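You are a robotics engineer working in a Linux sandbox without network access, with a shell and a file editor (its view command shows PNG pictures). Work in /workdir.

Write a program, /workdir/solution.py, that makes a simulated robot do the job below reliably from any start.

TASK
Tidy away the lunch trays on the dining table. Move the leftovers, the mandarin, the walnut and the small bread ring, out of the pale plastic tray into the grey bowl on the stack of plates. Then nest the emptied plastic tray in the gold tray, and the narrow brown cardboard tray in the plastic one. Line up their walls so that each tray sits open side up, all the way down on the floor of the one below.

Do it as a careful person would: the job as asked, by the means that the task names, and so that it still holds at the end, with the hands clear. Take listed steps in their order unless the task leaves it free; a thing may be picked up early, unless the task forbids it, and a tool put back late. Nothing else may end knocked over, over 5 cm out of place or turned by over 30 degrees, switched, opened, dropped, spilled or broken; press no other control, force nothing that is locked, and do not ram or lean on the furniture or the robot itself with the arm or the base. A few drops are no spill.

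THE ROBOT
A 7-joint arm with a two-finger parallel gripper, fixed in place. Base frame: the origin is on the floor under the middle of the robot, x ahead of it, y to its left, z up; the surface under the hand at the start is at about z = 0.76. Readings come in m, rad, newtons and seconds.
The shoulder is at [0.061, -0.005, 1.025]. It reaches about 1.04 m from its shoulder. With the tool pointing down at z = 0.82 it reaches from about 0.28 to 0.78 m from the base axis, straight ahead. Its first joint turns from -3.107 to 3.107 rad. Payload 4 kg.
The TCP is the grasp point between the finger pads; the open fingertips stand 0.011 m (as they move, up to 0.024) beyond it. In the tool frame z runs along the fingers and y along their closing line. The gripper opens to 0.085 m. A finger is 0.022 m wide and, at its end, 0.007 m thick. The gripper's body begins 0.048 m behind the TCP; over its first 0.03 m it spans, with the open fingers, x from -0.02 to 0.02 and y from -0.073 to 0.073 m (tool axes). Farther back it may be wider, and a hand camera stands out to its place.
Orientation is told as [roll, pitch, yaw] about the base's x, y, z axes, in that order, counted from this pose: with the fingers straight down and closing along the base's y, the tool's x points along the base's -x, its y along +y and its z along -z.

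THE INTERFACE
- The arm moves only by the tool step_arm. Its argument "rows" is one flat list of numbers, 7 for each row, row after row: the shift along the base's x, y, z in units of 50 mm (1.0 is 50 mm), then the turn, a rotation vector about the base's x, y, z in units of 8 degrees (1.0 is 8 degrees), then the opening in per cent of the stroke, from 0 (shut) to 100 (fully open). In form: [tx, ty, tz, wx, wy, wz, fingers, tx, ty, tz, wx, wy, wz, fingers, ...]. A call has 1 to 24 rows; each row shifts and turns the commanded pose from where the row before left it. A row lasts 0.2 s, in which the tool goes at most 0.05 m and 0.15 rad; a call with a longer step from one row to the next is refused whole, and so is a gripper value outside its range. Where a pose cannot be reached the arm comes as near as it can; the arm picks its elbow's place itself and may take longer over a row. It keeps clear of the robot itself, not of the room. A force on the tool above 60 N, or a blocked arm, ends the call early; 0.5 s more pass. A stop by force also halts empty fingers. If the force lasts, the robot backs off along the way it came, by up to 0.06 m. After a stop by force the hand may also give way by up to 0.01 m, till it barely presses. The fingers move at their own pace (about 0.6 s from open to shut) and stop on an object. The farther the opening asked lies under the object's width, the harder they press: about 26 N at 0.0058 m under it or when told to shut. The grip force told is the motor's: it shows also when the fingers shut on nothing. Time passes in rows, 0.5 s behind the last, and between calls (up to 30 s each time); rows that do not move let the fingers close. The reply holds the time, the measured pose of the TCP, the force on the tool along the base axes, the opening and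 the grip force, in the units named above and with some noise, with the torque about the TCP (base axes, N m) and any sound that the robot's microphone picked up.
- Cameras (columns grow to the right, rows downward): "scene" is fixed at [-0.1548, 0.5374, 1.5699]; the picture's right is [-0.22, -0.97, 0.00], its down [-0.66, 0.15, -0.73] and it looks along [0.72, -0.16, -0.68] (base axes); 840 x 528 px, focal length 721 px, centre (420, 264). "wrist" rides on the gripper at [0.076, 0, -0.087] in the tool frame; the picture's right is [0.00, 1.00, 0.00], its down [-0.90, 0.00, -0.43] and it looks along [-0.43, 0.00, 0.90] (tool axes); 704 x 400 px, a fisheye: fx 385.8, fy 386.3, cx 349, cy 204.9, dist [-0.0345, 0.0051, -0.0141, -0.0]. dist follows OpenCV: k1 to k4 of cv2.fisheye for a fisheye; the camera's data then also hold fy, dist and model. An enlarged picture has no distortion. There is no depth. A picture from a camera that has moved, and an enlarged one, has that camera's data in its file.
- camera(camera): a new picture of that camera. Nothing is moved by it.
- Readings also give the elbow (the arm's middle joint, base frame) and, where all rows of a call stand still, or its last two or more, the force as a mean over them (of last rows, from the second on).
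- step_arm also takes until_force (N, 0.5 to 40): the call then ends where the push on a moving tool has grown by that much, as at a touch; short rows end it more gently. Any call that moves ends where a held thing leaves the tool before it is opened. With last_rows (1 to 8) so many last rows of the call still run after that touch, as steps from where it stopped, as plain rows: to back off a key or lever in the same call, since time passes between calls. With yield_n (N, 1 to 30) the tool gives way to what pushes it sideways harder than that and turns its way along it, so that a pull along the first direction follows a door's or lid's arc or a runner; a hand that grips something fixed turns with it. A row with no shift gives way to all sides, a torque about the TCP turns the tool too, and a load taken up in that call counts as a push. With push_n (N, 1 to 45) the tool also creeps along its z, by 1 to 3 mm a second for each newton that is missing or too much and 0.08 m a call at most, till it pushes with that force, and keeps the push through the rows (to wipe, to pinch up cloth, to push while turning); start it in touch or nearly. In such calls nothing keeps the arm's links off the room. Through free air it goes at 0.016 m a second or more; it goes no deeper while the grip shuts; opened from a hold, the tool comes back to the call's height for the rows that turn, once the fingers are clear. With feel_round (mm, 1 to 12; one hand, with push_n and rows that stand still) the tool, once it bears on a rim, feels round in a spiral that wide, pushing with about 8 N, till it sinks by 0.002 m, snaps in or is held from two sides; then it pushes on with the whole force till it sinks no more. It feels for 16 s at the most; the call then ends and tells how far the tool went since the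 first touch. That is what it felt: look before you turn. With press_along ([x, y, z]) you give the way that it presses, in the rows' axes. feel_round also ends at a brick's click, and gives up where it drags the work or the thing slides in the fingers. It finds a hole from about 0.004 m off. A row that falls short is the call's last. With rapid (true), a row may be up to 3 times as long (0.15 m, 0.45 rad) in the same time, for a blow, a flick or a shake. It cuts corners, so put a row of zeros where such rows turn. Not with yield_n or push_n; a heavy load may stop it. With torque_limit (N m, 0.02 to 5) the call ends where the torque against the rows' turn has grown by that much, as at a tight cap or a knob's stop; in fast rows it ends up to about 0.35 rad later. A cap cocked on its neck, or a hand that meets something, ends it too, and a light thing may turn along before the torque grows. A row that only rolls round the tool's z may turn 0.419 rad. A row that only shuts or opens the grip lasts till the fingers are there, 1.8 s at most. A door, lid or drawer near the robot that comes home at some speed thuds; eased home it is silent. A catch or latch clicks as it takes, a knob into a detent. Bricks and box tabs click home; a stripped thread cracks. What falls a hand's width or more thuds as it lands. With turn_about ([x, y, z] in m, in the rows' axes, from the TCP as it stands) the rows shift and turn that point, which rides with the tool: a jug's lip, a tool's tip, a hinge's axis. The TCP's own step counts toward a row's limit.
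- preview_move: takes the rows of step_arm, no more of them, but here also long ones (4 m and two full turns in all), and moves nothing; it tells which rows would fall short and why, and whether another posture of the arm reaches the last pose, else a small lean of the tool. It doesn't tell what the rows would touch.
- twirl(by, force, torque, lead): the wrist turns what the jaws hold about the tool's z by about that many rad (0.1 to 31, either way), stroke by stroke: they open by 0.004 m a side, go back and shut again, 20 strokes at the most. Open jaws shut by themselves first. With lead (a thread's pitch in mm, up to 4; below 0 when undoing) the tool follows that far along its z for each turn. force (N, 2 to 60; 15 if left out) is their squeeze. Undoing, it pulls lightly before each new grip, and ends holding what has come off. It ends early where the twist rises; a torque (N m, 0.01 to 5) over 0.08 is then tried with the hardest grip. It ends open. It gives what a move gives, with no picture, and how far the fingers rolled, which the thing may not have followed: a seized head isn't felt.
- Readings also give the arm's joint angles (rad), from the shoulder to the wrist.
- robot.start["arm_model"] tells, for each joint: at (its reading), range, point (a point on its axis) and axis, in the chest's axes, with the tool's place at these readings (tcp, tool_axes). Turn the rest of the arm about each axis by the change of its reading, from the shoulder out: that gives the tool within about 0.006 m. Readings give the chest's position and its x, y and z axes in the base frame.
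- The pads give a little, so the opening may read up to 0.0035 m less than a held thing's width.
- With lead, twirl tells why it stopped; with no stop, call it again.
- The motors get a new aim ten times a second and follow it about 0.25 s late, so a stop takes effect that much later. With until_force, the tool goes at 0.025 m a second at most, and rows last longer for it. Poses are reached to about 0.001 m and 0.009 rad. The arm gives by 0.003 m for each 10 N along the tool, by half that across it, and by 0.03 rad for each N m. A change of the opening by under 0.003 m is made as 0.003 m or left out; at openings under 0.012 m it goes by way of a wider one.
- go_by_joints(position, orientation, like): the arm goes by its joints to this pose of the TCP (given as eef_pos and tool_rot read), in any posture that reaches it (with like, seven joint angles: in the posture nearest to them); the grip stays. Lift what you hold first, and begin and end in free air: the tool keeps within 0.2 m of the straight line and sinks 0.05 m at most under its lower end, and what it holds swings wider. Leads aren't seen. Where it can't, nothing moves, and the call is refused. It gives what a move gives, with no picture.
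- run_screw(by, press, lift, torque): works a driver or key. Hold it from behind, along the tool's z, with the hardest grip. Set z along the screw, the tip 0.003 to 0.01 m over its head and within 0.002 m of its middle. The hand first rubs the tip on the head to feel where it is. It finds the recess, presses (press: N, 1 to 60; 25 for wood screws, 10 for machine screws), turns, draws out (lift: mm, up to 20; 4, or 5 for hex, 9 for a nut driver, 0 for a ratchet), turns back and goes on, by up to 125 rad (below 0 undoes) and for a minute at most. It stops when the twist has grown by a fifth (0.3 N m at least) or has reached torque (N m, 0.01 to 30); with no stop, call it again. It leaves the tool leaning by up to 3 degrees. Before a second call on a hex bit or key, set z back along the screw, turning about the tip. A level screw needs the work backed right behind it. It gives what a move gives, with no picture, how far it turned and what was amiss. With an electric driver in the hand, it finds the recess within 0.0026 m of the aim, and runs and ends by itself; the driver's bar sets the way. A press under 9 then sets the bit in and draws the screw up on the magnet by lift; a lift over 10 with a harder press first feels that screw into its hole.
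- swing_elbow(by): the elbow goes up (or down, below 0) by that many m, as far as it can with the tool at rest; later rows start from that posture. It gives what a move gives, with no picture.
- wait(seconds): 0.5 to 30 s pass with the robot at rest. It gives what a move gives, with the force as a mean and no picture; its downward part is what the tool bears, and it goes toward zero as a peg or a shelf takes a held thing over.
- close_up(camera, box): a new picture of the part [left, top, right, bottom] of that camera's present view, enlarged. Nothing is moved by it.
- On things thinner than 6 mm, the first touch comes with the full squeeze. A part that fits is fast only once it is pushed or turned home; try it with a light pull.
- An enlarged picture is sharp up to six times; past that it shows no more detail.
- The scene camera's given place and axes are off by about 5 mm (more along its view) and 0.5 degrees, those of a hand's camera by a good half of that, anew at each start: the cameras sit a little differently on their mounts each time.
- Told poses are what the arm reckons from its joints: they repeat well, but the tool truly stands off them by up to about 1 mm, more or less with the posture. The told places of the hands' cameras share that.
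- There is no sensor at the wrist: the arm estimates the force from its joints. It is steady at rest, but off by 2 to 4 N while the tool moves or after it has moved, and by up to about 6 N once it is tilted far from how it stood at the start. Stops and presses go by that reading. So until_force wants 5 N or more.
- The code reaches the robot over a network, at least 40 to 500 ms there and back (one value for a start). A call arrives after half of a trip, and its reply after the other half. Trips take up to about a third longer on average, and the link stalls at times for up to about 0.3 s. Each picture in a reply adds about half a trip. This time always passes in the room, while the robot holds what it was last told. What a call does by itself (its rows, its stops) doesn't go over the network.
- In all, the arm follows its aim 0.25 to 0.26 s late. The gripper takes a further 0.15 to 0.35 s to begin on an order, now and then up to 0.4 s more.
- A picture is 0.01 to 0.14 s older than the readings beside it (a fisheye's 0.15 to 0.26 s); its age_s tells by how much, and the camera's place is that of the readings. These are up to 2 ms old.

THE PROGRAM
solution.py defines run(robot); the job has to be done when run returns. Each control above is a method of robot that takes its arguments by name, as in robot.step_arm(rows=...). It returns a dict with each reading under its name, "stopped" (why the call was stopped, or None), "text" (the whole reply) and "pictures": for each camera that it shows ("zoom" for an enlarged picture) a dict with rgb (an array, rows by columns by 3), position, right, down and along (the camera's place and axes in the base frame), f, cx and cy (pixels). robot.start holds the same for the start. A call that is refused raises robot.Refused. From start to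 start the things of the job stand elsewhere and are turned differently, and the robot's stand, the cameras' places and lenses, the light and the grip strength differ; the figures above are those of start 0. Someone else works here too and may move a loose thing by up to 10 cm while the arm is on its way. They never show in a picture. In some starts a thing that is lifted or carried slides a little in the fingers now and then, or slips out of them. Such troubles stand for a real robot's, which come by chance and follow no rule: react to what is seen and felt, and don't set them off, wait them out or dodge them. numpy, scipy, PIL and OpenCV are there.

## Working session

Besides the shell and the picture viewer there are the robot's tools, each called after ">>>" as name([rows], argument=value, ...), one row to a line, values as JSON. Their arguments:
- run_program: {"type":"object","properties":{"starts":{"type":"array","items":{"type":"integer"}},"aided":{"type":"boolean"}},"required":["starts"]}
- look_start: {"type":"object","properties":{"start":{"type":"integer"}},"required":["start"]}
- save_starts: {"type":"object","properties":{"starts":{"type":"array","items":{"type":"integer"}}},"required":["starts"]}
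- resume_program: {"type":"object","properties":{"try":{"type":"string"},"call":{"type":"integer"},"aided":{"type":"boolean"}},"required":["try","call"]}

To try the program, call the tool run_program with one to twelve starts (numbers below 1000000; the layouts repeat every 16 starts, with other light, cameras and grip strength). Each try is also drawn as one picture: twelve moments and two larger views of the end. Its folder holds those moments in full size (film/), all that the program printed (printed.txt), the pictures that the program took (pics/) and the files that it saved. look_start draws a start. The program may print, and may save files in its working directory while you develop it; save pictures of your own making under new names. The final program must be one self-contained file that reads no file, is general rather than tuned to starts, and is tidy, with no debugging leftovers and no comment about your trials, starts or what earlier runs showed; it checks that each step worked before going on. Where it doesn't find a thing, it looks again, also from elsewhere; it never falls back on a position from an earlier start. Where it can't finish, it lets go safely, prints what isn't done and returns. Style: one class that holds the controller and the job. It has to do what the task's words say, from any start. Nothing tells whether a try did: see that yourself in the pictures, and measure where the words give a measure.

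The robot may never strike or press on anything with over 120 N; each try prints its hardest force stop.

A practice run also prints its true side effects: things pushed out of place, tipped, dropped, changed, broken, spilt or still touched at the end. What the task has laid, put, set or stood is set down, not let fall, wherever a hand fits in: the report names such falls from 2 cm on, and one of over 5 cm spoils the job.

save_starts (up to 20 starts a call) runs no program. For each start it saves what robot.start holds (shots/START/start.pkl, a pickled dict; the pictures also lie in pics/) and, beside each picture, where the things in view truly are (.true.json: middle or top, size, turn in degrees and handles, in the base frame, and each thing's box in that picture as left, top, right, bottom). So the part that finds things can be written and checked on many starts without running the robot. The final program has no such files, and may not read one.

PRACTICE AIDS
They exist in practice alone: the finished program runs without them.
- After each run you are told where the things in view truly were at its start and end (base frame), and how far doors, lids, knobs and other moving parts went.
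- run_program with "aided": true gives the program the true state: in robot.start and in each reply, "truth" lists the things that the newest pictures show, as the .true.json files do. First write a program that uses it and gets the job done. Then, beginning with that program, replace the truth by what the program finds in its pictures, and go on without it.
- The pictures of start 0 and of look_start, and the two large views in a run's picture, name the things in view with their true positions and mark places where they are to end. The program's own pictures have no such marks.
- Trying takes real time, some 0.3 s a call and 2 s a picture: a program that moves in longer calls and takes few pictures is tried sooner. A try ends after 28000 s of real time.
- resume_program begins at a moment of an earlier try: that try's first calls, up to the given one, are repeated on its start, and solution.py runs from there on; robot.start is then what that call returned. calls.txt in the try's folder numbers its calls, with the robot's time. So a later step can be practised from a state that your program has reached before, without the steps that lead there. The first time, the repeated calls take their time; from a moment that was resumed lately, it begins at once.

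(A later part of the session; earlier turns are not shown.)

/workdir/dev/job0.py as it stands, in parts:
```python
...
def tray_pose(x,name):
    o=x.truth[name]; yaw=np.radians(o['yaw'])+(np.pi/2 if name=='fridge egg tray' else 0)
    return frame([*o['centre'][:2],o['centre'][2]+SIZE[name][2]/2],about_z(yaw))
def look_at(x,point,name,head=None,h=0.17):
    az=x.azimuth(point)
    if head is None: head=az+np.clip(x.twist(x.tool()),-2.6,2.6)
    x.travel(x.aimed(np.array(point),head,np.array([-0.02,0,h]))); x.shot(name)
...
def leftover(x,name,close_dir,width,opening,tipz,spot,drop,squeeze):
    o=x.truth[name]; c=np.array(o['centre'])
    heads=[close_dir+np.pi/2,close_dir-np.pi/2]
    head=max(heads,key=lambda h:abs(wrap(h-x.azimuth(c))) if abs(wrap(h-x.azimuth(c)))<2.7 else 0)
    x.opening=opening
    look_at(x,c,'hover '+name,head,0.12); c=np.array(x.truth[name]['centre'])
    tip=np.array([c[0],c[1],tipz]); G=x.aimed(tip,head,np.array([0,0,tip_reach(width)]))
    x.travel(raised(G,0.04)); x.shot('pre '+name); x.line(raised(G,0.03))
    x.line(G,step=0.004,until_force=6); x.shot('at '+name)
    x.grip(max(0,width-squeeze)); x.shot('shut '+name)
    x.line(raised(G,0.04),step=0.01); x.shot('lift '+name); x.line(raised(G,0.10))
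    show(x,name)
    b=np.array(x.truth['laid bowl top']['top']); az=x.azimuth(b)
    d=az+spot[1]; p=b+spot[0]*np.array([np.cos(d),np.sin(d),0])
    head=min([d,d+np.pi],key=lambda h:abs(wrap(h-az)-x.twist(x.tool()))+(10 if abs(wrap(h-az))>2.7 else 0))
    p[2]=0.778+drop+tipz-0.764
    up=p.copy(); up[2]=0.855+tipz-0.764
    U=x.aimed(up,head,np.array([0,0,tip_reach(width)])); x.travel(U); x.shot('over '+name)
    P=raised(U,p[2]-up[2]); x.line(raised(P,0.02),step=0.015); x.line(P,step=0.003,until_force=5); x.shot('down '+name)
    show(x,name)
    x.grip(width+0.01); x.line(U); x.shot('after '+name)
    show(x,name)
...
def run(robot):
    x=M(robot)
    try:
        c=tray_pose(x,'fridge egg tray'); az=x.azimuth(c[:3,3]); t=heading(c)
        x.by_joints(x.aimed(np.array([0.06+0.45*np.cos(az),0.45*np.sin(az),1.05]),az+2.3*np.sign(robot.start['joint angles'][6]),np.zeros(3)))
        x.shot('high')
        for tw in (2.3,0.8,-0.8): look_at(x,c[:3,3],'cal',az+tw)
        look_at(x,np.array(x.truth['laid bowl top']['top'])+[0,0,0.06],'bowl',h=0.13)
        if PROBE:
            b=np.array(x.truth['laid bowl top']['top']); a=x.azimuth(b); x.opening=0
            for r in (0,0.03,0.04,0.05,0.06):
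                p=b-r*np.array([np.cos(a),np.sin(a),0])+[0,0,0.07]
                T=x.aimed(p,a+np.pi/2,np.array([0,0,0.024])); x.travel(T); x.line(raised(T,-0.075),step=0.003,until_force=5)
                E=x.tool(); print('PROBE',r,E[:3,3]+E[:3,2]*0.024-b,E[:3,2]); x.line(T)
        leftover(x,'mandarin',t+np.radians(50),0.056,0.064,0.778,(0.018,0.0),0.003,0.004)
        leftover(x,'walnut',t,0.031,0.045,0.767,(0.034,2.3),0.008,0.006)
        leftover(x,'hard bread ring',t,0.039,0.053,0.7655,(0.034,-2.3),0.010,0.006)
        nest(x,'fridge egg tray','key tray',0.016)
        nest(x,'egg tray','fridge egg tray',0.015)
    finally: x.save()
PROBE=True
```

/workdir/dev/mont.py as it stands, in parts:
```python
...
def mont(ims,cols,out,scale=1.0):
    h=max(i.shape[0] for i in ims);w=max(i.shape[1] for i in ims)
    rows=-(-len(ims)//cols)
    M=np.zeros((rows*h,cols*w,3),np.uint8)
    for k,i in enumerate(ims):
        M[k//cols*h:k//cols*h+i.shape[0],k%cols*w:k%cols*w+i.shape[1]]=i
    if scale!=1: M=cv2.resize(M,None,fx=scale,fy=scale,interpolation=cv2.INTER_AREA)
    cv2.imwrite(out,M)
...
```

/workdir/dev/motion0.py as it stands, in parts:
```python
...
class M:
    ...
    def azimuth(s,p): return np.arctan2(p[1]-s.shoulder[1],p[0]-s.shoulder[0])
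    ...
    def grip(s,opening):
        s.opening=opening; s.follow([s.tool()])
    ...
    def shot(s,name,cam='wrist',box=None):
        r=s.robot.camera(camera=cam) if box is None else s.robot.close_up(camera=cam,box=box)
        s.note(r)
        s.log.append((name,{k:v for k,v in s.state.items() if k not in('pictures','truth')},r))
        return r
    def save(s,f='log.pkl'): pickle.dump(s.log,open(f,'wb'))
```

```bash
cd /workdir; grep -v "^move" runs/004_start0/printed.txt | cut -c1-170; echo; grep -n "" runs/004_start0/printed.txt | sed -n '28,92p' | grep move | sed -E 's/q \[[^]]*\] //' | cut -c1-170
```

```text
joints t=1.8 [0.4272 0.2601 1.05  ] err [ 0.1  0.8 -0.4] [-2  0  2] q [ 0.62  0.35  0.01  1.42 -0.    1.38  2.31] F [2.5, -0.1, -0.3] gap 0.0851 0.1  
PROBE 0 [-0.00044805 -0.0005509   0.03402136] [ 0.01466458  0.03954598 -0.99911014]
PROBE 0.03 [-0.01247201 -0.02765178  0.00010059] [-0.00300054 -0.00632424 -0.9999755 ]
PROBE 0.04 [-0.01698565 -0.03591233  0.00390016] [-3.56873771e-03 -5.13851006e-04 -9.99993500e-01]
PROBE 0.05 [-0.02192838 -0.04554417  0.01500038] [-0.00534901 -0.00184055 -0.999984  ]
PROBE 0.06 [-0.02485567 -0.05467432  0.01110016] [ 0.00184691 -0.00309659 -0.9999935 ]
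   TRUTH mandarin {'centre': [0.579, 0.44, 0.884], 'yaw': -135.0, 'tilt': 4, 'foot_top_z': [0.86, 0.909]}
   TRUTH mandarin {'centre': [0.375, 0.65, 0.801], 'yaw': 14.0, 'tilt': 9, 'foot_top_z': [0.773, 0.829]}
   TRUTH mandarin {'centre': [0.375, 0.653, 0.799], 'yaw': 13.0, 'tilt': 5, 'foot_top_z': [0.774, 0.824]}
   TRUTH walnut {'centre': [0.632, 0.323, 0.877], 'yaw': -135.0, 'tilt': 16, 'foot_top_z': [0.857, 0.897]}
   TRUTH walnut {'centre': [0.336, 0.626, 0.799], 'yaw': -164.0, 'tilt': 16, 'foot_top_z': [0.779, 0.819]}
   TRUTH walnut {'centre': [0.336, 0.626, 0.791], 'yaw': -162.0, 'tilt': 15, 'foot_top_z': [0.771, 0.811]}
   TRUTH hard bread ring {'centre': [-115.092, -129.423, -59.995], 'yaw': -135.0, 'tilt': 0, 'foot_top_z': [-60.0, -59.989]}
   TRUTH hard bread ring {'centre': [-115.092, -129.423, -59.995], 'yaw': -135.0, 'tilt': 0, 'foot_top_z': [-60.0, -59.989]}
   TRUTH hard bread ring {'centre': [-115.092, -129.423, -59.995], 'yaw': -135.0, 'tilt': 0, 'foot_top_z': [-60.0, -59.989]}
plan fridge egg tray 2.6656826204831585 (-1, 1, 0, np.float64(0.0))
   TRUTH fridge egg tray {'centre': [0.607, 0.381, 0.817], 'yaw': -135.0, 'tilt': 1, 'foot_top_z': [0.803, 0.83]}
   TRUTH fridge egg tray {'centre': [0.751, 0.19, 0.815], 'yaw': -145.0, 'tilt': 1, 'foot_top_z': [0.802, 0.829]}
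   TRUTH fridge egg tray {'centre': [0.75, 0.189, 0.776], 'yaw': -145.0, 'tilt': 0, 'foot_top_z': [0.764, 0.789]}
   TRUTH key tray {'centre': [0.747, 0.187, 0.77], 'yaw': -55.0, 'tilt': 0, 'foot_top_z': [0.76, 0.78]}
   TRUTH fridge egg tray {'centre': [0.747, 0.187, 0.776], 'yaw': -145.0, 'tilt': 0, 'foot_top_z': [0.764, 0.789]}
   TRUTH key tray {'centre': [0.743, 0.185, 0.77], 'yaw': -55.0, 'tilt': 0, 'foot_top_z': [0.76, 0.78]}
plan egg tray 2.6993525443209876 (-1, 1, 0, np.float64(0.0))
   TRUTH egg tray {'centre': [0.377, 0.219, 0.816], 'yaw': -111.0, 'tilt': 0, 'foot_top_z': [0.804, 0.827]}
   TRUTH egg tray {'centre': [0.745, 0.188, 0.817], 'yaw': -55.0, 'tilt': 0, 'foot_top_z': [0.806, 0.829]}
   TRUTH egg tray {'centre': [0.745, 0.191, 0.798], 'yaw': -55.0, 'tilt': 3, 'foot_top_z': [0.781, 0.814]}
   TRUTH fridge egg tray {'centre': [0.745, 0.19, 0.776], 'yaw': -145.0, 'tilt': 0, 'foot_top_z': [0.764, 0.789]}
   TRUTH egg tray {'centre': [0.744, 0.19, 0.793], 'yaw': -55.0, 'tilt': 1, 'foot_top_z': [0.781, 0.806]}
   TRUTH fridge egg tray {'centre': [0.745, 0.191, 0.776], 'yaw': -145.0, 'tilt': 0, 'foot_top_z': [0.764, 0.789]}
   TRUTH egg tray {'centre': [0.743, 0.19, 0.793], 'yaw': -55.0, 'tilt': 0, 'foot_top_z': [0.782, 0.805]}
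   TRUTH fridge egg tray {'centre': [0.745, 0.191, 0.776], 'yaw': -145.0, 'tilt': 0, 'foot_top_z': [0.764, 0.789]}

28:move t=69.2 [0.58   0.44   0.8279] err [-0.5  0.5  0.3] [0 4 2] F [0.3, 0.4, -2.8] gap 0.064 0.1  
29:move t=71.3 [0.58   0.44   0.7979] err [ 0.8  0.2 -1.1] [-3 -4  2] F [-0.5, 1.2, -1.3] gap 0.064 0.0  
30:move t=72.4 [0.5808 0.4402 0.7968] err [ 0.1 -0.2  0.8] [ 0 -1  0] F [-0.2, 1.2, -0.7] gap 0.0544 8.1  
31:move t=74.0 [0.58   0.44   0.8379] err [-0.1 -0.7  0. ] [ 0  3 -9] F [0.7, 2.0, -4.7] gap 0.0544 8.1  
32:move t=75.2 [0.58   0.44   0.8979] err [-0.7  0.  -0.7] [ 2 -5  2] F [0.7, 1.1, -4.4] gap 0.0544 7.8  
34:move t=82.4 [0.3751 0.6508 0.8888] err [0.  0.1 1. ] [-2  1  5] F [3.2, -1.5, -4.6] gap 0.0544 7.3  
35:move t=83.9 [0.3751 0.6508 0.8348] err [ 0.4  0.5 -0. ] [ 4  0 -6] F [0.5, 0.3, -3.5] gap 0.0544 7.6  
36:move t=85.9 [0.3751 0.6508 0.8148] err [-0.1 -0.8 -1.4] [-5  2  3] F [0.2, 0.4, -1.8] gap 0.0544 8.0  
38:move t=87.2 [0.375  0.65   0.8134] err [-0.2  0.2  0.5] [0 0 0] F [0.2, 0.4, -1.0] gap 0.0669 0.1  
39:move t=89.3 [0.3751 0.6508 0.8888] err [-0.3  0.6  1.5] [0 0 5] F [0.4, 1.6, -1.9] gap 0.0669 0.1  
41:move t=94.2 [0.6471 0.3371 0.897 ] err [ 0.3 -0.  -1.1] [ 3 -7 -5] F [-0.5, 3.1, 0.9] gap 0.0448 0.0  
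42:move t=95.2 [0.633  0.323  0.8305] err [0.1 0.5 0.4] [-1  1  3] F [1.8, -0.2, 0.3] gap 0.0445 0.1  
43:move t=96.0 [0.633  0.323  0.8205] err [-0.3 -0.5 -0.6] [-4  4  1] F [0.5, 0.6, 0.2] gap 0.0448 0.0  
44:move t=98.2 [0.633  0.323  0.7905] err [ 0.   0.4 -0.3] [ 3 -6  1] F [-0.6, 0.1, 0.8] gap 0.0445 0.0  
45:move t=99.4 [0.633  0.3234 0.7902] err [-0.1  0.   0.3] [-1  1 -8] F [-0.9, -0.5, 1.7] gap 0.0307 20.4  
46:move t=101.0 [0.633  0.323  0.8305] err [ 0.6  0.1 -0.2] [4 3 2] F [0.3, -1.1, -3.2] gap 0.0307 20.5  
47:move t=102.5 [0.633  0.323  0.8905] err [ 0.  -0.5 -0.3] [-5  5  2] F [0.3, 1.5, -1.8] gap 0.0307 20.3  
49:move t=106.8 [0.3354 0.6265 0.8815] err [ 0.   0.1 -0. ] [-1 -5 -2] F [-1.6, -0.5, -0.3] gap 0.0307 19.8  
50:move t=108.4 [0.3354 0.6265 0.8325] err [-1.3 -0.1  0.1] [-1 -5  0] F [-0.2, -0.2, -1.6] gap 0.0307 19.7  
51:move t=110.4 [0.3354 0.6265 0.8125] err [ 0.9 -0.2 -0.6] [1 2 0] F [-1.3, 1.5, 1.8] gap 0.0307 19.9  
53:move t=111.7 [0.3363 0.6263 0.8119] err [-0.1  0.   1.1] [0 0 0] F [-1.6, 1.5, 1.4] gap 0.0416 0.2  
54:move t=113.0 [0.3354 0.6265 0.8815] err [0.5 0.4 0.2] [2 3 0] F [1.3, 0.7, -2.8] gap 0.0416 0.0  
56:move t=117.1 [0.6221 0.3961 0.889 ] err [-0.3  0.1 -0.6] [-2 -2  3] F [0.2, 0.1, -1.7] gap 0.0538 0.0  
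57:move t=118.1 [0.608  0.382  0.8282] err [-0.2  0.8  0.5] [-1 -4  3] F [0.0, 1.1, -1.3] gap 0.0538 0.1  
58:move t=119.0 [0.608  0.382  0.8182] err [ 0.1  0.  -0.2] [ 1  5 -6] F [0.5, 0.2, 0.5] gap 0.0538 0.1  
59:move t=121.1 [0.608  0.382  0.7882] err [ 0.2 -0.8  0.3] [-2 -1  0] F [1.1, 0.8, -1.6] gap 0.0538 0.0  
60:move t=122.9 [0.6082 0.3812 0.7885] err [-0.3 -0.2  0. ] [2 1 0] F [1.4, 0.6, 0.3] gap 0.0294 2.6 stopped in row 1: the held thing left the tool; the commanded pose is
61:move t=124.3 [0.608  0.382  0.8282] err [ 0.4 -0.3  0.9] [ 1 -1  0] F [1.3, 0.5, -2.9] gap 0.0333 0.1  
62:move t=125.6 [0.608  0.382  0.8882] err [-0.2  0.4 -1.5] [0 0 0] F [1.4, 0.1, -1.6] gap 0.0333 0.0  
64:move t=128.8 [0.3811 0.6046 0.8792] err [-0.4 -0.1  0.6] [-3 -3  2] F [1.1, 1.4, -2.2] gap 0.0333 0.1  
65:move t=130.2 [0.3811 0.6046 0.8322] err [ 0.1  0.1 -0.4] [-4 -2  0] F [1.3, -0.4, -1.6] gap 0.0333 0.0  
66:move t=132.2 [0.3811 0.6046 0.8122] err [ 0.7 -0.2 -0.2] [2 6 1] F [0.4, 1.6, -0.8] gap 0.0333 0.0  
68:move t=133.5 [0.3818 0.6044 0.812 ] err [0.  0.1 0.4] [0 0 0] F [0.4, 1.6, -0.6] gap 0.0493 0.0  
69:move t=134.9 [0.3811 0.6046 0.8792] err [-0.4 -0.   0.1] [ 2 -5 -9] F [0.3, 0.4, -0.4] gap 0.0493 0.1  
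71:move t=140.2 [0.7389 0.2006 0.9504] err [0.5 0.1 0.7] [0 5 8] F [-0.3, 3.4, -4.1] gap 0.0493 0.1  
72:move t=142.9 [0.61   0.4019 0.9545] err [-0.1 -0.3 -0.8] [ 5 -2 -3] F [-0.1, 0.6, -1.1] gap 0.0493 0.1  
74:move t=145.6 [0.544  0.3604 0.8527] err [-0.4  0.4  1. ] [ 0 -3  1] F [0.3, -0.2, -0.6] gap 0.0262 0.0  
75:move t=146.6 [0.544  0.3604 0.8177] err [-0.  -0.  -0.6] [ 0  0 -1] F [1.4, 0.4, -0.6] gap 0.0262 0.0  
76:move t=148.6 [0.544  0.3604 0.7927] err [ 0.4 -0.  -0.6] [ 0  0 -1] F [1.4, 0.8, -0.6] gap 0.0262 0.1  
77:move t=149.9 [0.5444 0.3604 0.7921] err [ 0.1 -0.1  0.7] [0 0 0] F [1.5, 0.8, -1.7] gap 0.0038 22.4  
78:move t=151.7 [0.544  0.3604 0.8377] err [-0.9 -0.7  0. ] [-2  5  0] F [1.0, 0.6, -6.0] gap 0.0038 22.8  
80:move t=155.6 [0.6835 0.1792 0.8372] err [ 0.6  0.4 -0.7] [ 1 -2  2] F [1.0, 1.8, -3.6] gap 0.0038 22.9  
82:move t=157.7 [0.6835 0.1792 0.8172] err [-0.1  0.9  0.7] [ 0 -3  2] F [-0.3, 2.6, -1.8] gap 0.0038 22.5  
83:move t=160.7 [0.6835 0.1792 0.7952] err [-0.2 -0.5  1.5] [ 1 -8 -7] F [-0.2, -0.2, 0.0] gap 0.0038 22.8  
86:move t=162.0 [0.6833 0.1787 0.7967] err [0.8 0.5 0.4] [-1  4  2] F [1.4, 0.4, 2.1] gap 0.0115 0.0  
87:move t=164.6 [0.6841 0.1792 0.8371] err [-0.8 -1.4 -1.7] [1 2 0] F [-0.4, 2.2, -3.1] gap 0.0122 0.0  
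88:move t=166.4 [0.7293 0.2031 0.9583] err [ 0.5  0.  -0. ] [-1  3  2] F [0.7, 1.2, -0.4] gap 0.0851 0.0  
91:move t=167.4 [0.7264 0.2011 0.9578] err [-1.1 -0.  -0.3] [-4 -1 -2] F [1.9, -0.5, -1.0] gap 0.0851 0.1  
92:move t=171.1 [0.3626 0.2318 0.952 ] err [0.3 0.  0.4] [ 3 -5  1] F [1.3, 0.6, -2.3] gap 0.0851 0.0  
```

```bash
cd /workdir; cat > dev/show.py <<'E'
import sys,pickle,cv2,numpy as np
sys.path.insert(0,'dev'); from mont import mont
L=pickle.load(open(sys.argv[1]+'/log.pkl','rb'))
if len(sys.argv)==2: print([(i,l[0]) for i,l in enumerate(L)]); sys.exit()
ims=[]
for i in map(int,sys.argv[4:]):
    im=np.ascontiguousarray(list(L[i][2]['pictures'].values())[0]['rgb'][...,::-1]); cv2.putText(im,f'{i} {L[i][0]}',(5,18),0,0.6,(0,0,255),2); ims.append(im)
mont(ims,int(sys.argv[2]),'dev/m.png',float(sys.argv[3]))
E
python3 dev/show.py runs/004_start0
```

```text
[(0, 'high'), (1, 'cal'), (2, 'cal'), (3, 'cal'), (4, 'bowl'), (5, 'hover mandarin'), (6, 'pre mandarin'), (7, 'at mandarin'), (8, 'shut mandarin'), (9, 'lift mandarin'), (10, 'scene'), (11, 'over mandarin'), (12, 'down mandarin'), (13, 'scene'), (14, 'after mandarin'), (15, 'scene'), (16, 'hover walnut'), (17, 'pre walnut'), (18, 'at walnut'), (19, 'shut walnut'), (20, 'lift walnut'), (21, 'scene'), (22, 'over walnut'), (23, 'down walnut'), (24, 'scene'), (25, 'after walnut'), (26, 'scene'), (27, 'hover hard bread ring'), (28, 'pre hard bread ring'), (29, 'at hard bread ring'), (30, 'shut hard bread ring'), (31, 'lift hard bread ring'), (32, 'scene'), (33, 'over hard bread ring'), (34, 'down hard bread ring'), (35, 'scene'), (36, 'after hard bread ring'), (37, 'scene'), (38, 'look key tray'), (39, 'look fridge egg tray'), (40, 'pre fridge egg tray'), (41, 'shut fridge egg tray'), (42, 'lift fridge egg tray'),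 (43, 'scene'), (44, 'over fridge egg tray'), (45, 'scene'), (46, 'low fridge egg tray'), (47, 'down fridge egg tray'), (48, 'scene'), (49, 'open fridge egg tray'), (50, 'done fridge egg tray'), (51, 'scene'), (52, 'look fridge egg tray'), (53, 'look egg tray'), (54, 'pre egg tray'), (55, 'shut egg tray'), (56, 'lift egg tray'), (57, 'scene'), (58, 'over egg tray'), (59, 'scene'), (60, 'low egg tray'), (61, 'in egg tray'), (62, 'push egg tray'), (63, 'scene'), (64, 'level egg tray'), (65, 'down egg tray'), (66, 'scene'), (67, 'open egg tray'), (68, 'done egg tray'), (69, 'scene')]
```

```bash
cd /workdir; python3 dev/show.py runs/004_start0 3 0.75 7 29 30 36 47 50 58 62 68
```

```text
(no output)
```

View /workdir/dev/m.png

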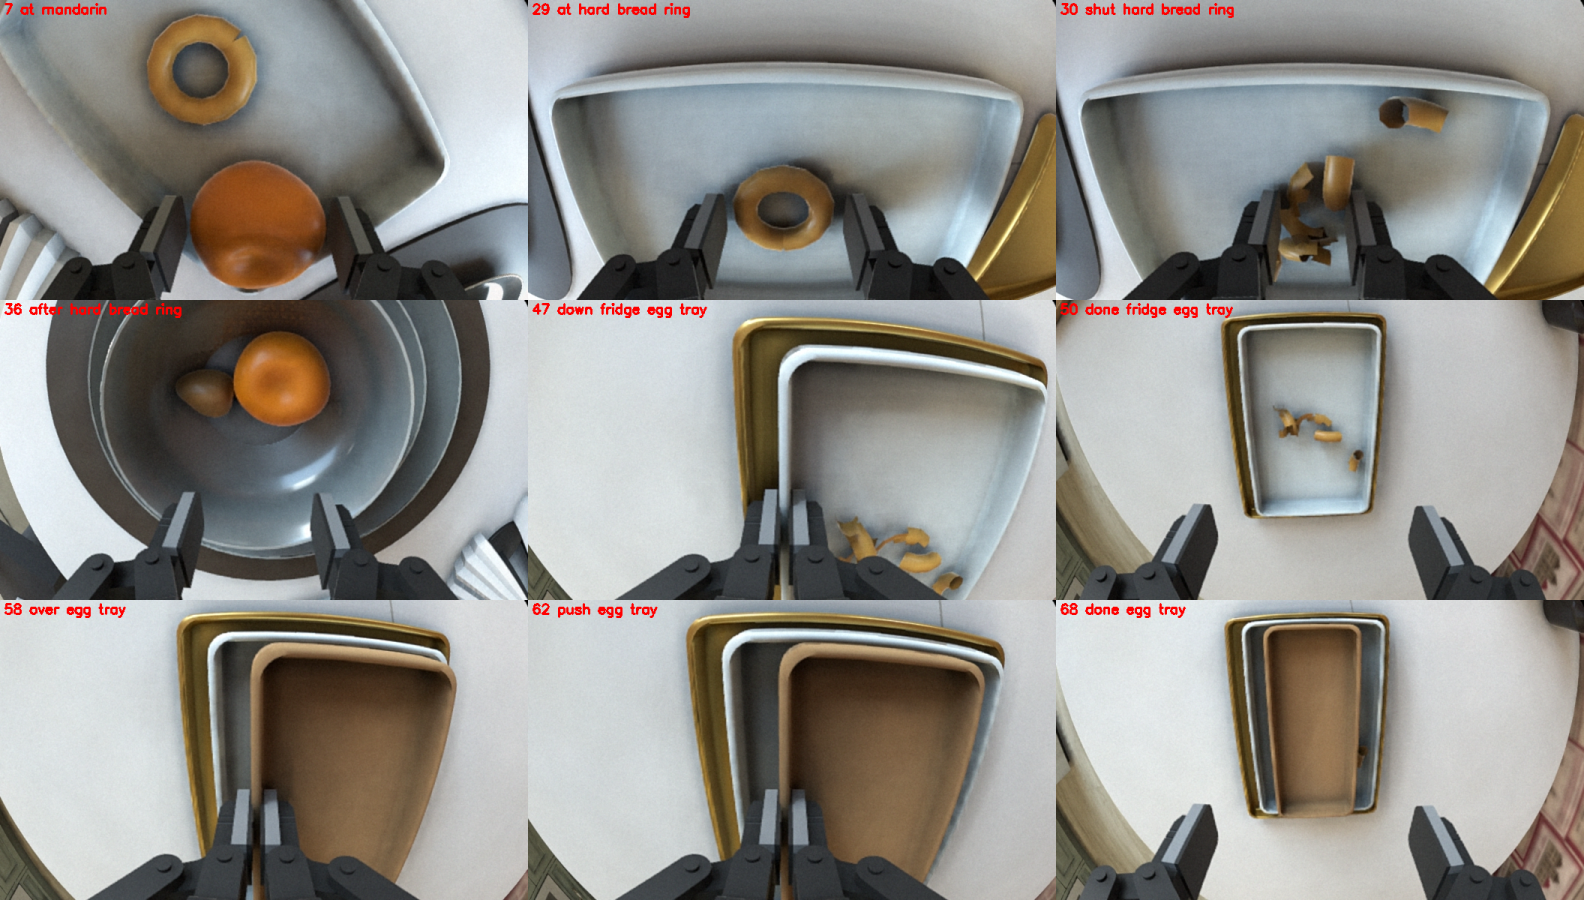

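```bash
cd /workdir; grep -E " 12[0-3]\.[0-9] s" runs/004_start0/calls.txt; cat > solution.py <<'E'
def run(robot):
    print(robot.start.keys())
    def g(w):
        r=robot.step_arm(rows=[0,0,0,0,0,0,w/0.085*100]); return r
    for k in range(22):
        w=0.041-0.0004*k
        g(w+0.005); r=g(w)
        print('%.4f'%w,r['finger_gap'],r['gripper_force'],r['ft_force'],r['stopped'],[l for l in r['text'].split('\n') if 'sound' in l or 'micro' in l])
        if r['stopped']: print(r['text']); break
    robot.camera(camera='wrist')
E
```

```text
81 121.1 s step_arm
82 121.2 s camera
83 122.9 s step_arm
84 123.0 s camera
```

>>> resume_program(try="004_start0", call=82, aided=true)

```text
start 0: the program ran to its end; ended at 174 s after 45 calls; force stops 0; side effects: sushka broken; picture: runs/005_start0/film.png
truly, at the start (base frame, m): mandarin middle [0.58, 0.44, 0.785], turned -135.0 degrees; laid bowl top [0.373, 0.643, 0.778], turned -135.0 degrees; walnut middle [0.633, 0.323, 0.777], turned -135.0 degrees; hard bread ring middle [0.608, 0.382, 0.769], turned -135.0 degrees; fridge egg tray middle [0.608, 0.382, 0.772], turned -135.0 degrees; key tray top [0.747, 0.187, 0.764], turned -55.0 degrees; egg tray middle [0.378, 0.219, 0.771], turned -111.0 degrees; fridge egg tray top [0.608, 0.382, 0.764], turned -135.0 degrees; key tray middle [0.747, 0.187, 0.77], turned -55.0 degrees
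truly, at the end (base frame, m): mandarin middle [0.377, 0.654, 0.799], turned 14.0 degrees; laid bowl top [0.368, 0.636, 0.778], turned -134.0 degrees; walnut middle [0.336, 0.626, 0.791], turned -162.0 degrees; hard bread ring middle [-115.092, -129.423, -59.995], turned -135.0 degrees; fridge egg tray middle [0.608, 0.382, 0.772], turned -135.0 degrees; key tray top [0.747, 0.187, 0.764], turned -55.0 degrees; egg tray middle [0.378, 0.219, 0.771], turned -111.0 degrees; fridge egg tray top [0.608, 0.382, 0.764], turned -135.0 degrees; pleated napkin middle [0.741, 0.524, 0.829], turned -127.0 degrees; pleated napkin middle [0.718, 0.566, 0.829], turned -172.0 degrees; pleated napkin middle [0.788, 0.513, 0.829], turned -82.0 degrees; key tray middle [0.747, 0.187, 0.77], turned -55.0 degrees; napkin stand middle [0.779, 0.574, 0.857], turned -127.0 degrees; pleated napkin middle [0.829, 0.537, 0.829], turned -37.0 degrees; pleated napkin middle [0.771, 0.635, 0.829], turned 98.0 degrees; pleated napkin middle [0.84, 0.583, 0.829], turned 8.0 degrees
dict_keys(['stopped', 'text', 't', 'eef_pos', 'tool_rot', 'ft_force', 'torque', 'finger_gap', 'gripper_force', 'joint angles', 'elbow', 'chest position', 'chest axes', 'taken', 'truth', 'pictures', 'arm_model'])
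0.0410 0.0413 0.0 [1.1, 0.8, -1.7] None []
0.0406 0.0403 0.1 [1.1, 0.8, -1.7] None []
0.0402 0.0403 0.0 [1.1, 0.8, -1.7] None []
0.0398 0.039 0.0 [1.1, 0.8, -1.7] None []
0.0394 0.039 0.1 [1.2, 0.7, -1.7] None []
0.0390 0.039 0.0 [1.2, 0.8, -1.6] None []
0.0386 0.0387 1.4 [1.1, 0.8, -1.7] None []
0.0382 0.0387 2.6 [1.2, 0.8, -1.6] None []
0.0378 0.0387 1.9 [1.1, 0.9, -1.7] None []
0.0374 0.0387 10.5 [1.1, 0.8, -1.6] None []
0.0370 0.0387 7.9 [1.1, 0.7, -1.6] None []
0.0366 0.0387 7.5 [1.1, 0.8, -1.7] None []
0.0362 0.0387 9.7 [1.1, 0.8, -1.7] None []
0.0358 0.0387 10.1 [1.1, 0.7, -1.7] None []
0.0354 0.0387 12.3 [1.2, 0.7, -1.7] None []
0.0350 0.0387 13.8 [1.1, 0.7, -1.7] None []
0.0346 0.0387 14.6 [1.2, 0.7, -1.6] None []
0.0342 0.0387 14.8 [1.2, 0.8, -1.8] None []
0.0338 0.0387 19.3 [1.1, 0.8, -1.7] None []
0.0334 0.0333 0.1 [2.8, 2.5, -1.1] None []
0.0330 0.0333 0.1 [2.8, 2.5, -1.1] None []
0.0326 0.0323 0.0 [2.8, 2.5, -1.0] None []
```

```bash
cd /workdir; python3 - <<'E'
s=open('dev/job0.py').read()
s=s.replace("PROBE=True","PROBE=False").replace("until_force=6","until_force=8").replace("until_force=5","until_force=7")
s=s.replace("x.grip(max(0,width-squeeze)); x.shot('shut '+name)","""ask=width-0.0008
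    for k in range(8):
        x.grip(ask+0.004); x.grip(ask)
        if x.state['gripper_force']>squeeze: break
        ask-=0.0009
    x.shot('shut '+name)""")
s=s.replace("(0.018,0.0),0.003,0.004)","(0.018,0.0),0.003,3.5)").replace("0.008,0.006)","0.008,6)").replace("0.010,0.006)","0.010,3.5)")
s=s.replace("for tw in (2.3,0.8,-0.8): look_at(x,c[:3,3],'cal',az+tw)","""e=tray_pose(x,'egg tray')[:3,3]; sg=np.sign(robot.start['joint angles'][6])
        for tw,h in ((2.4,0.17),(0.8,0.12),(-0.8,0.17)): look_at(x,e,'cal',x.azimuth(e)+sg*tw,h)
        look_at(x,c[:3,3],'plastic')""")
s=s.replace("'fridge egg tray','key tray',0.016","'fridge egg tray','key tray',0.014")
s=s.replace("    finally: x.save()","    finally: x.save(); print(' '*3000)")
open('dev/job0.py','w').write(s)
E
cat dev/motion0.py dev/job0.py > solution.py
```

```text
(no output)
```

>>> run_program(starts=[5,6,8,12,14,1], aided=true)

```text
start 5: the program ran to its end; ended at 184 s after 157 calls; force stops 0; side effects: none; picture: runs/006_start5/film.png
truly, at the start (base frame, m): mandarin middle [0.509, 0.44, 0.785], turned -135.0 degrees; laid bowl top [0.302, 0.643, 0.778], turned -135.0 degrees; walnut middle [0.562, 0.323, 0.777], turned -135.0 degrees; hard bread ring middle [0.537, 0.382, 0.769], turned -135.0 degrees; fridge egg tray middle [0.537, 0.382, 0.772], turned -135.0 degrees; key tray top [0.72, 0.219, 0.764], turned -51.0 degrees; egg tray middle [0.303, 0.257, 0.771], turned -64.0 degrees; fridge egg tray top [0.537, 0.382, 0.764], turned -135.0 degrees
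truly, at the end (base frame, m): mandarin middle [0.309, 0.661, 0.799], turned 20.0 degrees; walnut middle [0.271, 0.63, 0.791], turned -154.0 degrees; fridge egg tray middle [0.72, 0.222, 0.777], turned -141.0 degrees; key tray top [0.72, 0.219, 0.764], turned -51.0 degrees; egg tray middle [0.721, 0.222, 0.779], turned -51.0 degrees; fridge egg tray top [0.72, 0.222, 0.768], turned -141.0 degrees; key tray middle [0.72, 0.219, 0.77], turned -51.0 degrees; pleated napkin middle [0.717, 0.513, 0.829], turned -82.0 degrees; pleated napkin middle [0.671, 0.524, 0.829], turned -127.0 degrees; reed diffuser middle [0.842, 0.502, 0.885], turned -135.0 degrees; pleated napkin middle [0.758, 0.537, 0.829], turned -37.0 degrees; pleated napkin middle [0.647, 0.566, 0.829], turned -172.0 degrees; napkin stand middle [0.708, 0.574, 0.857], turned -127.0 degrees; pleated napkin middle [0.769, 0.583, 0.829], turned 8.0 degrees; pleated napkin middle [0.746, 0.624, 0.829], turned 53.0 degrees

start 6: the program ran to its end; ended at 230 s after 163 calls; force stops 0; side effects: none; picture: runs/006_start6/film.png
truly, at the start (base frame, m): mandarin middle [0.621, -0.099, 0.785], turned 180.0 degrees; laid bowl top [0.618, 0.191, 0.778], turned 180.0 degrees; walnut middle [0.576, -0.219, 0.777], turned 180.0 degrees; hard bread ring middle [0.6, -0.16, 0.769], turned 180.0 degrees; fridge egg tray middle [0.6, -0.16, 0.772], turned 180.0 degrees; key tray top [0.432, -0.41, 0.764], turned -114.0 degrees; egg tray middle [0.307, -0.084, 0.771], turned 74.0 degrees; fridge egg tray top [0.6, -0.16, 0.764], turned 180.0 degrees; soup bowl middle [0.618, 0.191, 0.805], turned 180.0 degrees; side plate middle [0.622, 0.181, 0.779], turned 180.0 degrees; dinner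 plate middle [0.624, 0.179, 0.775], turned 180.0 degrees; round place mat middle [0.622, 0.183, 0.762], turned 180.0 degrees; pleated napkin middle [0.808, -0.108, 0.829], turned 143.0 degrees
truly, at the end (base frame, m): mandarin middle [0.637, 0.195, 0.799], turned -32.0 degrees; walnut middle [0.59, 0.208, 0.791], turned 147.0 degrees; fridge egg tray middle [0.437, -0.409, 0.777], turned 156.0 degrees; key tray top [0.432, -0.41, 0.764], turned -114.0 degrees; egg tray middle [0.437, -0.409, 0.779], turned 66.0 degrees; fridge egg tray top [0.437, -0.409, 0.768], turned 156.0 degrees; key tray middle [0.432, -0.41, 0.77], turned -114.0 degrees; pleated napkin middle [0.795, -0.154, 0.829], turned -172.0 degrees; pleated napkin middle [0.82, -0.195, 0.829], turned -127.0 degrees

start 8: the program ran to its end; ended at 179 s after 155 calls; force stops 0; side effects: none; picture: runs/006_start8/film.png
truly, at the start (base frame, m): mandarin middle [0.545, 0.476, 0.785], turned -135.0 degrees; laid bowl top [0.337, 0.678, 0.778], turned -135.0 degrees; walnut middle [0.597, 0.358, 0.777], turned -135.0 degrees; hard bread ring middle [0.573, 0.417, 0.769], turned -135.0 degrees; fridge egg tray middle [0.573, 0.417, 0.772], turned -135.0 degrees; key tray top [0.78, 0.268, 0.764], turned 72.0 degrees; egg tray middle [0.411, 0.209, 0.771], turned -29.0 degrees; fridge egg tray top [0.573, 0.417, 0.764], turned -135.0 degrees
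truly, at the end (base frame, m): mandarin middle [0.344, 0.697, 0.799], turned 20.0 degrees; laid bowl top [0.337, 0.678, 0.778], turned -135.0 degrees; walnut middle [0.739, 0.214, 0.782], turned 162.0 degrees; hard bread ring middle [0.351, 0.649, 0.788], turned -63.0 degrees; fridge egg tray middle [0.782, 0.266, 0.776], turned 162.0 degrees; key tray top [0.778, 0.268, 0.764], turned 72.0 degrees; egg tray middle [0.785, 0.265, 0.796], turned -109.0 degrees; fridge egg tray top [0.782, 0.266, 0.768], turned 162.0 degrees; key tray middle [0.778, 0.268, 0.77], turned 72.0 degrees; pleated napkin middle [0.752, 0.548, 0.829], turned -82.0 degrees; pleated napkin middle [0.706, 0.56, 0.829], turned -127.0 degrees; reed diffuser middle [0.877, 0.537, 0.885], turned -135.0 degrees; pleated napkin middle [0.794, 0.572, 0.829], turned -37.0 degrees; pleated napkin middle [0.683, 0.601, 0.829], turned -172.0 degrees; napkin stand middle [0.744, 0.61, 0.857], turned -127.0 degrees; pleated napkin middle [0.805, 0.618, 0.829], turned 8.0 degrees

start 12: the program ran to its end; ended at 167 s after 154 calls; force stops 0; side effects: none; picture: runs/006_start12/film.png
truly, at the start (base frame, m): mandarin middle [0.509, 0.511, 0.785], turned -135.0 degrees; laid bowl top [0.302, 0.714, 0.778], turned -135.0 degrees; walnut middle [0.562, 0.394, 0.777], turned -135.0 degrees; hard bread ring middle [0.537, 0.453, 0.769], turned -135.0 degrees; fridge egg tray middle [0.537, 0.453, 0.772], turned -135.0 degrees; key tray top [0.467, 0.15, 0.764], turned 28.0 degrees; egg tray middle [0.318, 0.352, 0.771], turned 137.0 degrees; fridge egg tray top [0.537, 0.453, 0.764], turned -135.0 degrees; key tray middle [0.467, 0.15, 0.77], turned 28.0 degrees
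truly, at the end (base frame, m): mandarin middle [0.308, 0.733, 0.799], turned 21.0 degrees; laid bowl top [0.302, 0.713, 0.778], turned -135.0 degrees; walnut middle [0.408, 0.146, 0.781], turned 119.0 degrees; hard bread ring middle [0.319, 0.686, 0.788], turned -59.0 degrees; fridge egg tray middle [0.473, 0.149, 0.776], turned 118.0 degrees; key tray top [0.467, 0.15, 0.764], turned 28.0 degrees; egg tray middle [0.473, 0.149, 0.797], turned 28.0 degrees; fridge egg tray top [0.473, 0.149, 0.768], turned 118.0 degrees; key tray middle [0.467, 0.15, 0.77], turned 28.0 degrees

start 14: the program ran to its end; ended at 202 s after 156 calls; force stops 0; side effects: none; picture: runs/006_start14/film.png
truly, at the start (base frame, m): mandarin middle [0.621, -0.049, 0.785], turned 180.0 degrees; laid bowl top [0.618, 0.241, 0.778], turned -180.0 degrees; walnut middle [0.576, -0.169, 0.777], turned 180.0 degrees; hard bread ring middle [0.6, -0.11, 0.769], turned -180.0 degrees; fridge egg tray middle [0.6, -0.11, 0.772], turned -180.0 degrees; key tray top [0.44, -0.36, 0.764], turned 156.0 degrees; egg tray middle [0.392, -0.136, 0.771], turned -27.0 degrees; fridge egg tray top [0.6, -0.11, 0.764], turned -180.0 degrees; key tray middle [0.44, -0.36, 0.77], turned 156.0 degrees
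truly, at the end (base frame, m): mandarin middle [0.636, 0.249, 0.799], turned -26.0 degrees; laid bowl top [0.618, 0.241, 0.778], turned -180.0 degrees; walnut middle [0.588, 0.256, 0.791], turned 156.0 degrees; hard bread ring middle [0.608, 0.21, 0.788], turned -107.0 degrees; fridge egg tray middle [0.44, -0.364, 0.777], turned 66.0 degrees; key tray top [0.44, -0.36, 0.764], turned 156.0 degrees; egg tray middle [0.44, -0.364, 0.779], turned -24.0 degrees; fridge egg tray top [0.44, -0.364, 0.768], turned 66.0 degrees; key tray middle [0.44, -0.36, 0.77], turned 156.0 degrees; pleated napkin middle [0.82, -0.144, 0.829], turned -127.0 degrees

start 1: the program ran to its end; ended at 169 s after 153 calls; force stops 0; side effects: none; picture: runs/006_start1/film.png
truly, at the start (base frame, m): mandarin middle [0.545, 0.405, 0.785], turned -135.0 degrees; laid bowl top [0.337, 0.607, 0.778], turned -135.0 degrees; walnut middle [0.597, 0.288, 0.777], turned -135.0 degrees; hard bread ring middle [0.573, 0.347, 0.769], turned -135.0 degrees; fridge egg tray middle [0.573, 0.347, 0.772], turned -135.0 degrees; key tray top [0.566, 0.023, 0.764], turned -117.0 degrees; egg tray middle [0.423, 0.164, 0.771], turned 30.0 degrees; fridge egg tray top [0.573, 0.347, 0.764], turned -135.0 degrees; key tray middle [0.566, 0.023, 0.77], turned -117.0 degrees
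truly, at the end (base frame, m): mandarin middle [0.637, 0.049, 0.789], turned 159.0 degrees; laid bowl top [0.337, 0.607, 0.778], turned -135.0 degrees; walnut middle [0.31, 0.598, 0.791], turned -148.0 degrees; hard bread ring middle [0.35, 0.578, 0.788], turned -66.0 degrees; fridge egg tray middle [0.583, 0.018, 0.776], turned 150.0 degrees; key tray top [0.576, 0.019, 0.764], turned -119.0 degrees; egg tray middle [0.568, 0.028, 0.801], turned 63.0 degrees; fridge egg tray top [0.583, 0.018, 0.768], turned 150.0 degrees; key tray middle [0.576, 0.019, 0.77], turned -119.0 degrees
```

```bash
cd /workdir; for s in 8 12; do echo == $s; grep -n "" runs/006_start$s/printed.txt | sed -E 's/q \[[^]]*\] //; s/err \[[^]]*\] \[[^]]*\]//' | awk '/TRUTH mandarin/{n++} n>=3' | head -17 | cut -c1-190; done; echo == 1;  grep -n "" runs/006_start1/printed.txt | sed -E 's/q \[[^]]*\] //; s/err \[[^]]*\] \[[^]]*\]//' | sed -n 7,24p | cut -c1-190; for s in 5 6 14; do grep -E "TRUTH hard|stopped" runs/006_start$s/printed.txt | sed -E 's/q \[[^]]*\] //; s/err \[[^]]*\] \[[^]]*\]//'| cut -c1-150; done
```

```text
== 8
26:   TRUTH mandarin {'centre': [0.344, 0.697, 0.799], 'yaw': 20.0, 'tilt': 5, 'foot_top_z': [0.774, 0.824]}
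27:move t=56.9 [0.6121 0.3731 0.897 ]  F [0.1, -0.5, -1.1] gap 0.0451 0.0  
28:move t=58.0 [0.598  0.359  0.8305]  F [0.2, 0.8, 1.1] gap 0.0451 0.0  
29:move t=58.9 [0.598  0.359  0.8205]  F [1.3, 0.1, 2.0] gap 0.0451 0.0  
30:move t=61.1 [0.598  0.359  0.7905]  F [0.4, 1.8, 0.9] gap 0.0451 0.0  
31:move t=62.4 [0.598  0.3596 0.7902]  F [-0.1, 0.8, -0.2] gap 0.0344 0.1  
32:move t=63.6 [0.5979 0.3595 0.7903]  F [-0.1, 0.6, -0.5] gap 0.0309 0.8  
33:move t=64.9 [0.5979 0.3594 0.7903]  F [-0.3, 0.9, -0.1] gap 0.0336 0.1  
34:move t=66.1 [0.5979 0.3594 0.7903]  F [-0.4, 1.0, -0.1] gap 0.0309 41.3  
35:move t=67.2 [0.598  0.359  0.8305]  F [0.4, 0.6, -1.3] gap 0.0292 0.0 stopped in row 3: the held thing left the tool; the commanded pose is now the measured one 
36:move t=68.9 [0.598  0.359  0.8905]  F [-0.4, 1.6, -0.3] gap 0.0292 0.2  
37:   TRUTH walnut {'centre': [0.597, 0.359, 0.777], 'yaw': -135.0, 'tilt': 17, 'foot_top_z': [0.757, 0.797]}
38:move t=73.2 [0.3049 0.6659 0.8815]  F [0.1, 0.5, 0.7] gap 0.0292 0.0  
39:move t=74.7 [0.3049 0.6659 0.8325]  F [-0.4, 0.2, 0.5] gap 0.0292 0.0  
40:move t=76.7 [0.3049 0.6659 0.8125]  F [-0.3, -1.2, 0.4] gap 0.0292 0.1  
41:   TRUTH walnut {'centre': [0.597, 0.359, 0.777], 'yaw': -135.0, 'tilt': 17, 'foot_top_z': [0.757, 0.797]}
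42:move t=78.2 [0.3053 0.6656 0.8122]  F [-0.4, -1.2, 0.5] gap 0.0412 0.0  
== 12
26:   TRUTH mandarin {'centre': [0.308, 0.733, 0.799], 'yaw': 21.0, 'tilt': 5, 'foot_top_z': [0.774, 0.824]}
27:move t=56.4 [0.5761 0.4081 0.897 ]  F [-1.9, 0.4, -0.2] gap 0.0454 0.1  
28:move t=57.4 [0.562  0.394  0.8305]  F [-0.8, 0.2, 1.3] gap 0.0454 0.1  
29:move t=58.2 [0.562  0.394  0.8205]  F [0.4, 1.4, 3.1] gap 0.0454 0.0  
30:move t=60.5 [0.562  0.394  0.7905]  F [-0.6, 0.9, 1.3] gap 0.0454 0.3  
31:move t=61.7 [0.5623 0.3944 0.7896]  F [-0.9, 0.4, 0.7] gap 0.0346 0.1  
32:move t=62.7 [0.5619 0.3947 0.7899]  F [-1.0, 0.5, 0.9] gap 0.0307 0.5  
33:move t=64.0 [0.5619 0.3947 0.7898]  F [-1.0, 0.2, 0.7] gap 0.0336 0.0  
34:move t=64.9 [0.5619 0.3947 0.7898]  F [-0.6, 0.5, 0.9] gap 0.0307 14.9  
35:move t=65.9 [0.562  0.394  0.8305]  F [-1.8, 0.9, 0.1] gap 0.0294 0.5 stopped in row 3: the held thing left the tool; the commanded pose is now the measured one 
36:move t=67.3 [0.562  0.394  0.8905]  F [1.3, -0.7, -0.5] gap 0.0294 0.0  
37:   TRUTH walnut {'centre': [0.562, 0.393, 0.777], 'yaw': -135.0, 'tilt': 17, 'foot_top_z': [0.757, 0.797]}
38:move t=71.6 [0.2701 0.6984 0.8814]  F [-1.3, -0.3, -0.1] gap 0.0294 0.1  
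39:move t=73.0 [0.2701 0.6984 0.8324]  F [-1.3, 1.4, 1.2] gap 0.0294 0.1  
40:move t=75.0 [0.2701 0.6984 0.8124]  F [-1.4, -0.7, 1.7] gap 0.0294 0.0  
41:   TRUTH walnut {'centre': [0.562, 0.393, 0.777], 'yaw': -135.0, 'tilt': 17, 'foot_top_z': [0.757, 0.797]}
42:move t=76.3 [0.2707 0.6989 0.8129]  F [-1.4, -0.7, 1.6] gap 0.0416 0.0  
== 1
7:move t=26.1 [0.5467 0.3851 0.905 ]  F [-2.2, 0.9, -0.1] gap 0.0639 0.1  
8:move t=27.3 [0.545  0.405  0.8379]  F [-0.9, -1.9, -0.4] gap 0.0639 0.1  
9:move t=28.2 [0.545  0.405  0.8279]  F [-0.3, -0.8, -1.0] gap 0.0639 0.0  
10:move t=30.8 [0.545  0.405  0.7979]  F [0.7, -0.6, -1.1] gap 0.0639 0.1 stopped in row 8: the force on the tool changed by as much as was asked; the commanded pose now lies on the row's li
11:move t=31.9 [0.545  0.4053 0.8011]  F [0.7, -0.6, -1.1] gap 0.0592 0.0  
12:move t=33.1 [0.5451 0.4053 0.8012]  F [-0.4, -1.6, -1.1] gap 0.0561 1.6  
13:move t=34.4 [0.5451 0.406  0.8013]  F [-0.6, -1.8, -1.2] gap 0.0589 0.0  
14:move t=36.8 [0.545  0.406  0.8013]  F [-0.7, -1.3, -1.0] gap 0.0555 5.2  
15:move t=38.3 [0.545  0.405  0.8379]  F [-2.3, -1.0, 0.0] gap 0.0611 2.6 stopped in row 4: the held thing left the tool; the commanded pose is now the measured one 
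16:move t=39.8 [0.545  0.405  0.8979]  F [0.6, -1.1, -1.0] gap 0.0539 0.1  
17:   TRUTH mandarin {'centre': [0.549, 0.398, 0.785], 'yaw': -135.0, 'tilt': 5, 'foot_top_z': [0.76, 0.81]}
18:move t=47.1 [0.3444 0.6234 0.8889]  F [-0.5, -2.5, 0.5] gap 0.0539 0.0  
19:move t=48.6 [0.3444 0.6234 0.8349]  F [-1.2, -2.2, 1.1] gap 0.0539 0.0  
20:move t=50.5 [0.3444 0.6234 0.8149]  F [-0.4, -0.3, 2.2] gap 0.0539 0.1  
21:   TRUTH mandarin {'centre': [0.549, 0.398, 0.785], 'yaw': -135.0, 'tilt': 5, 'foot_top_z': [0.76, 0.81]}
22:move t=52.0 [0.3443 0.6234 0.8147]  F [0.0, -0.3, 1.5] gap 0.066 0.0  
23:move t=53.3 [0.3444 0.6234 0.8889]  F [1.3, 0.7, -1.9] gap 0.066 0.1  
24:   TRUTH mandarin {'centre': [0.549, 0.398, 0.785], 'yaw': -135.0, 'tilt': 5, 'foot_top_z': [0.76, 0.81]}
   TRUTH hard bread ring {'centre': [0.537, 0.383, 0.869], 'yaw': -135.0, 'tilt': 0, 'foot_top_z': [0.863, 0.874]}
   TRUTH hard bread ring {'centre': [0.318, 0.614, 0.793], 'yaw': -62.0, 'tilt': 0, 'foot_top_z': [0.788, 0.799]}
   TRUTH hard bread ring {'centre': [0.318, 0.614, 0.788], 'yaw': -61.0, 'tilt': 12, 'foot_top_z': [0.778, 0.799]}
   TRUTH hard bread ring {'centre': [0.601, -0.16, 0.87], 'yaw': 180.0, 'tilt': 0, 'foot_top_z': [0.864, 0.875]}
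   TRUTH hard bread ring {'centre': [0.605, 0.16, 0.794], 'yaw': -112.0, 'tilt': 0, 'foot_top_z': [0.788, 0.799]}
   TRUTH hard bread ring {'centre': [0.605, 0.161, 0.788], 'yaw': -112.0, 'tilt': 13, 'foot_top_z': [0.778, 0.799]}
move t=179.0 [ 0.3926 -0.3596  0.7972]  F [0.6, -0.5, 2.8] gap 0.004 18.1 stopped in row 11: the force on the tool changed by as much as was asked; th
move t=42.4 [ 0.6207 -0.0487  0.7985]  F [0.4, 0.5, 0.0] gap 0.0643 0.1 stopped in row 1: the held thing left the tool; the commanded pose is now the 
   TRUTH hard bread ring {'centre': [0.6, -0.11, 0.868], 'yaw': 180.0, 'tilt': 0, 'foot_top_z': [0.863, 0.874]}
   TRUTH hard bread ring {'centre': [0.608, 0.209, 0.793], 'yaw': -108.0, 'tilt': 0, 'foot_top_z': [0.787, 0.799]}
   TRUTH hard bread ring {'centre': [0.608, 0.21, 0.788], 'yaw': -107.0, 'tilt': 12, 'foot_top_z': [0.778, 0.798]}
move t=159.1 [ 0.4904 -0.3206  0.7972]  F [0.7, 0.1, 0.1] gap 0.004 16.8 stopped in row 12: the force on the tool changed by as much as was asked; the
```

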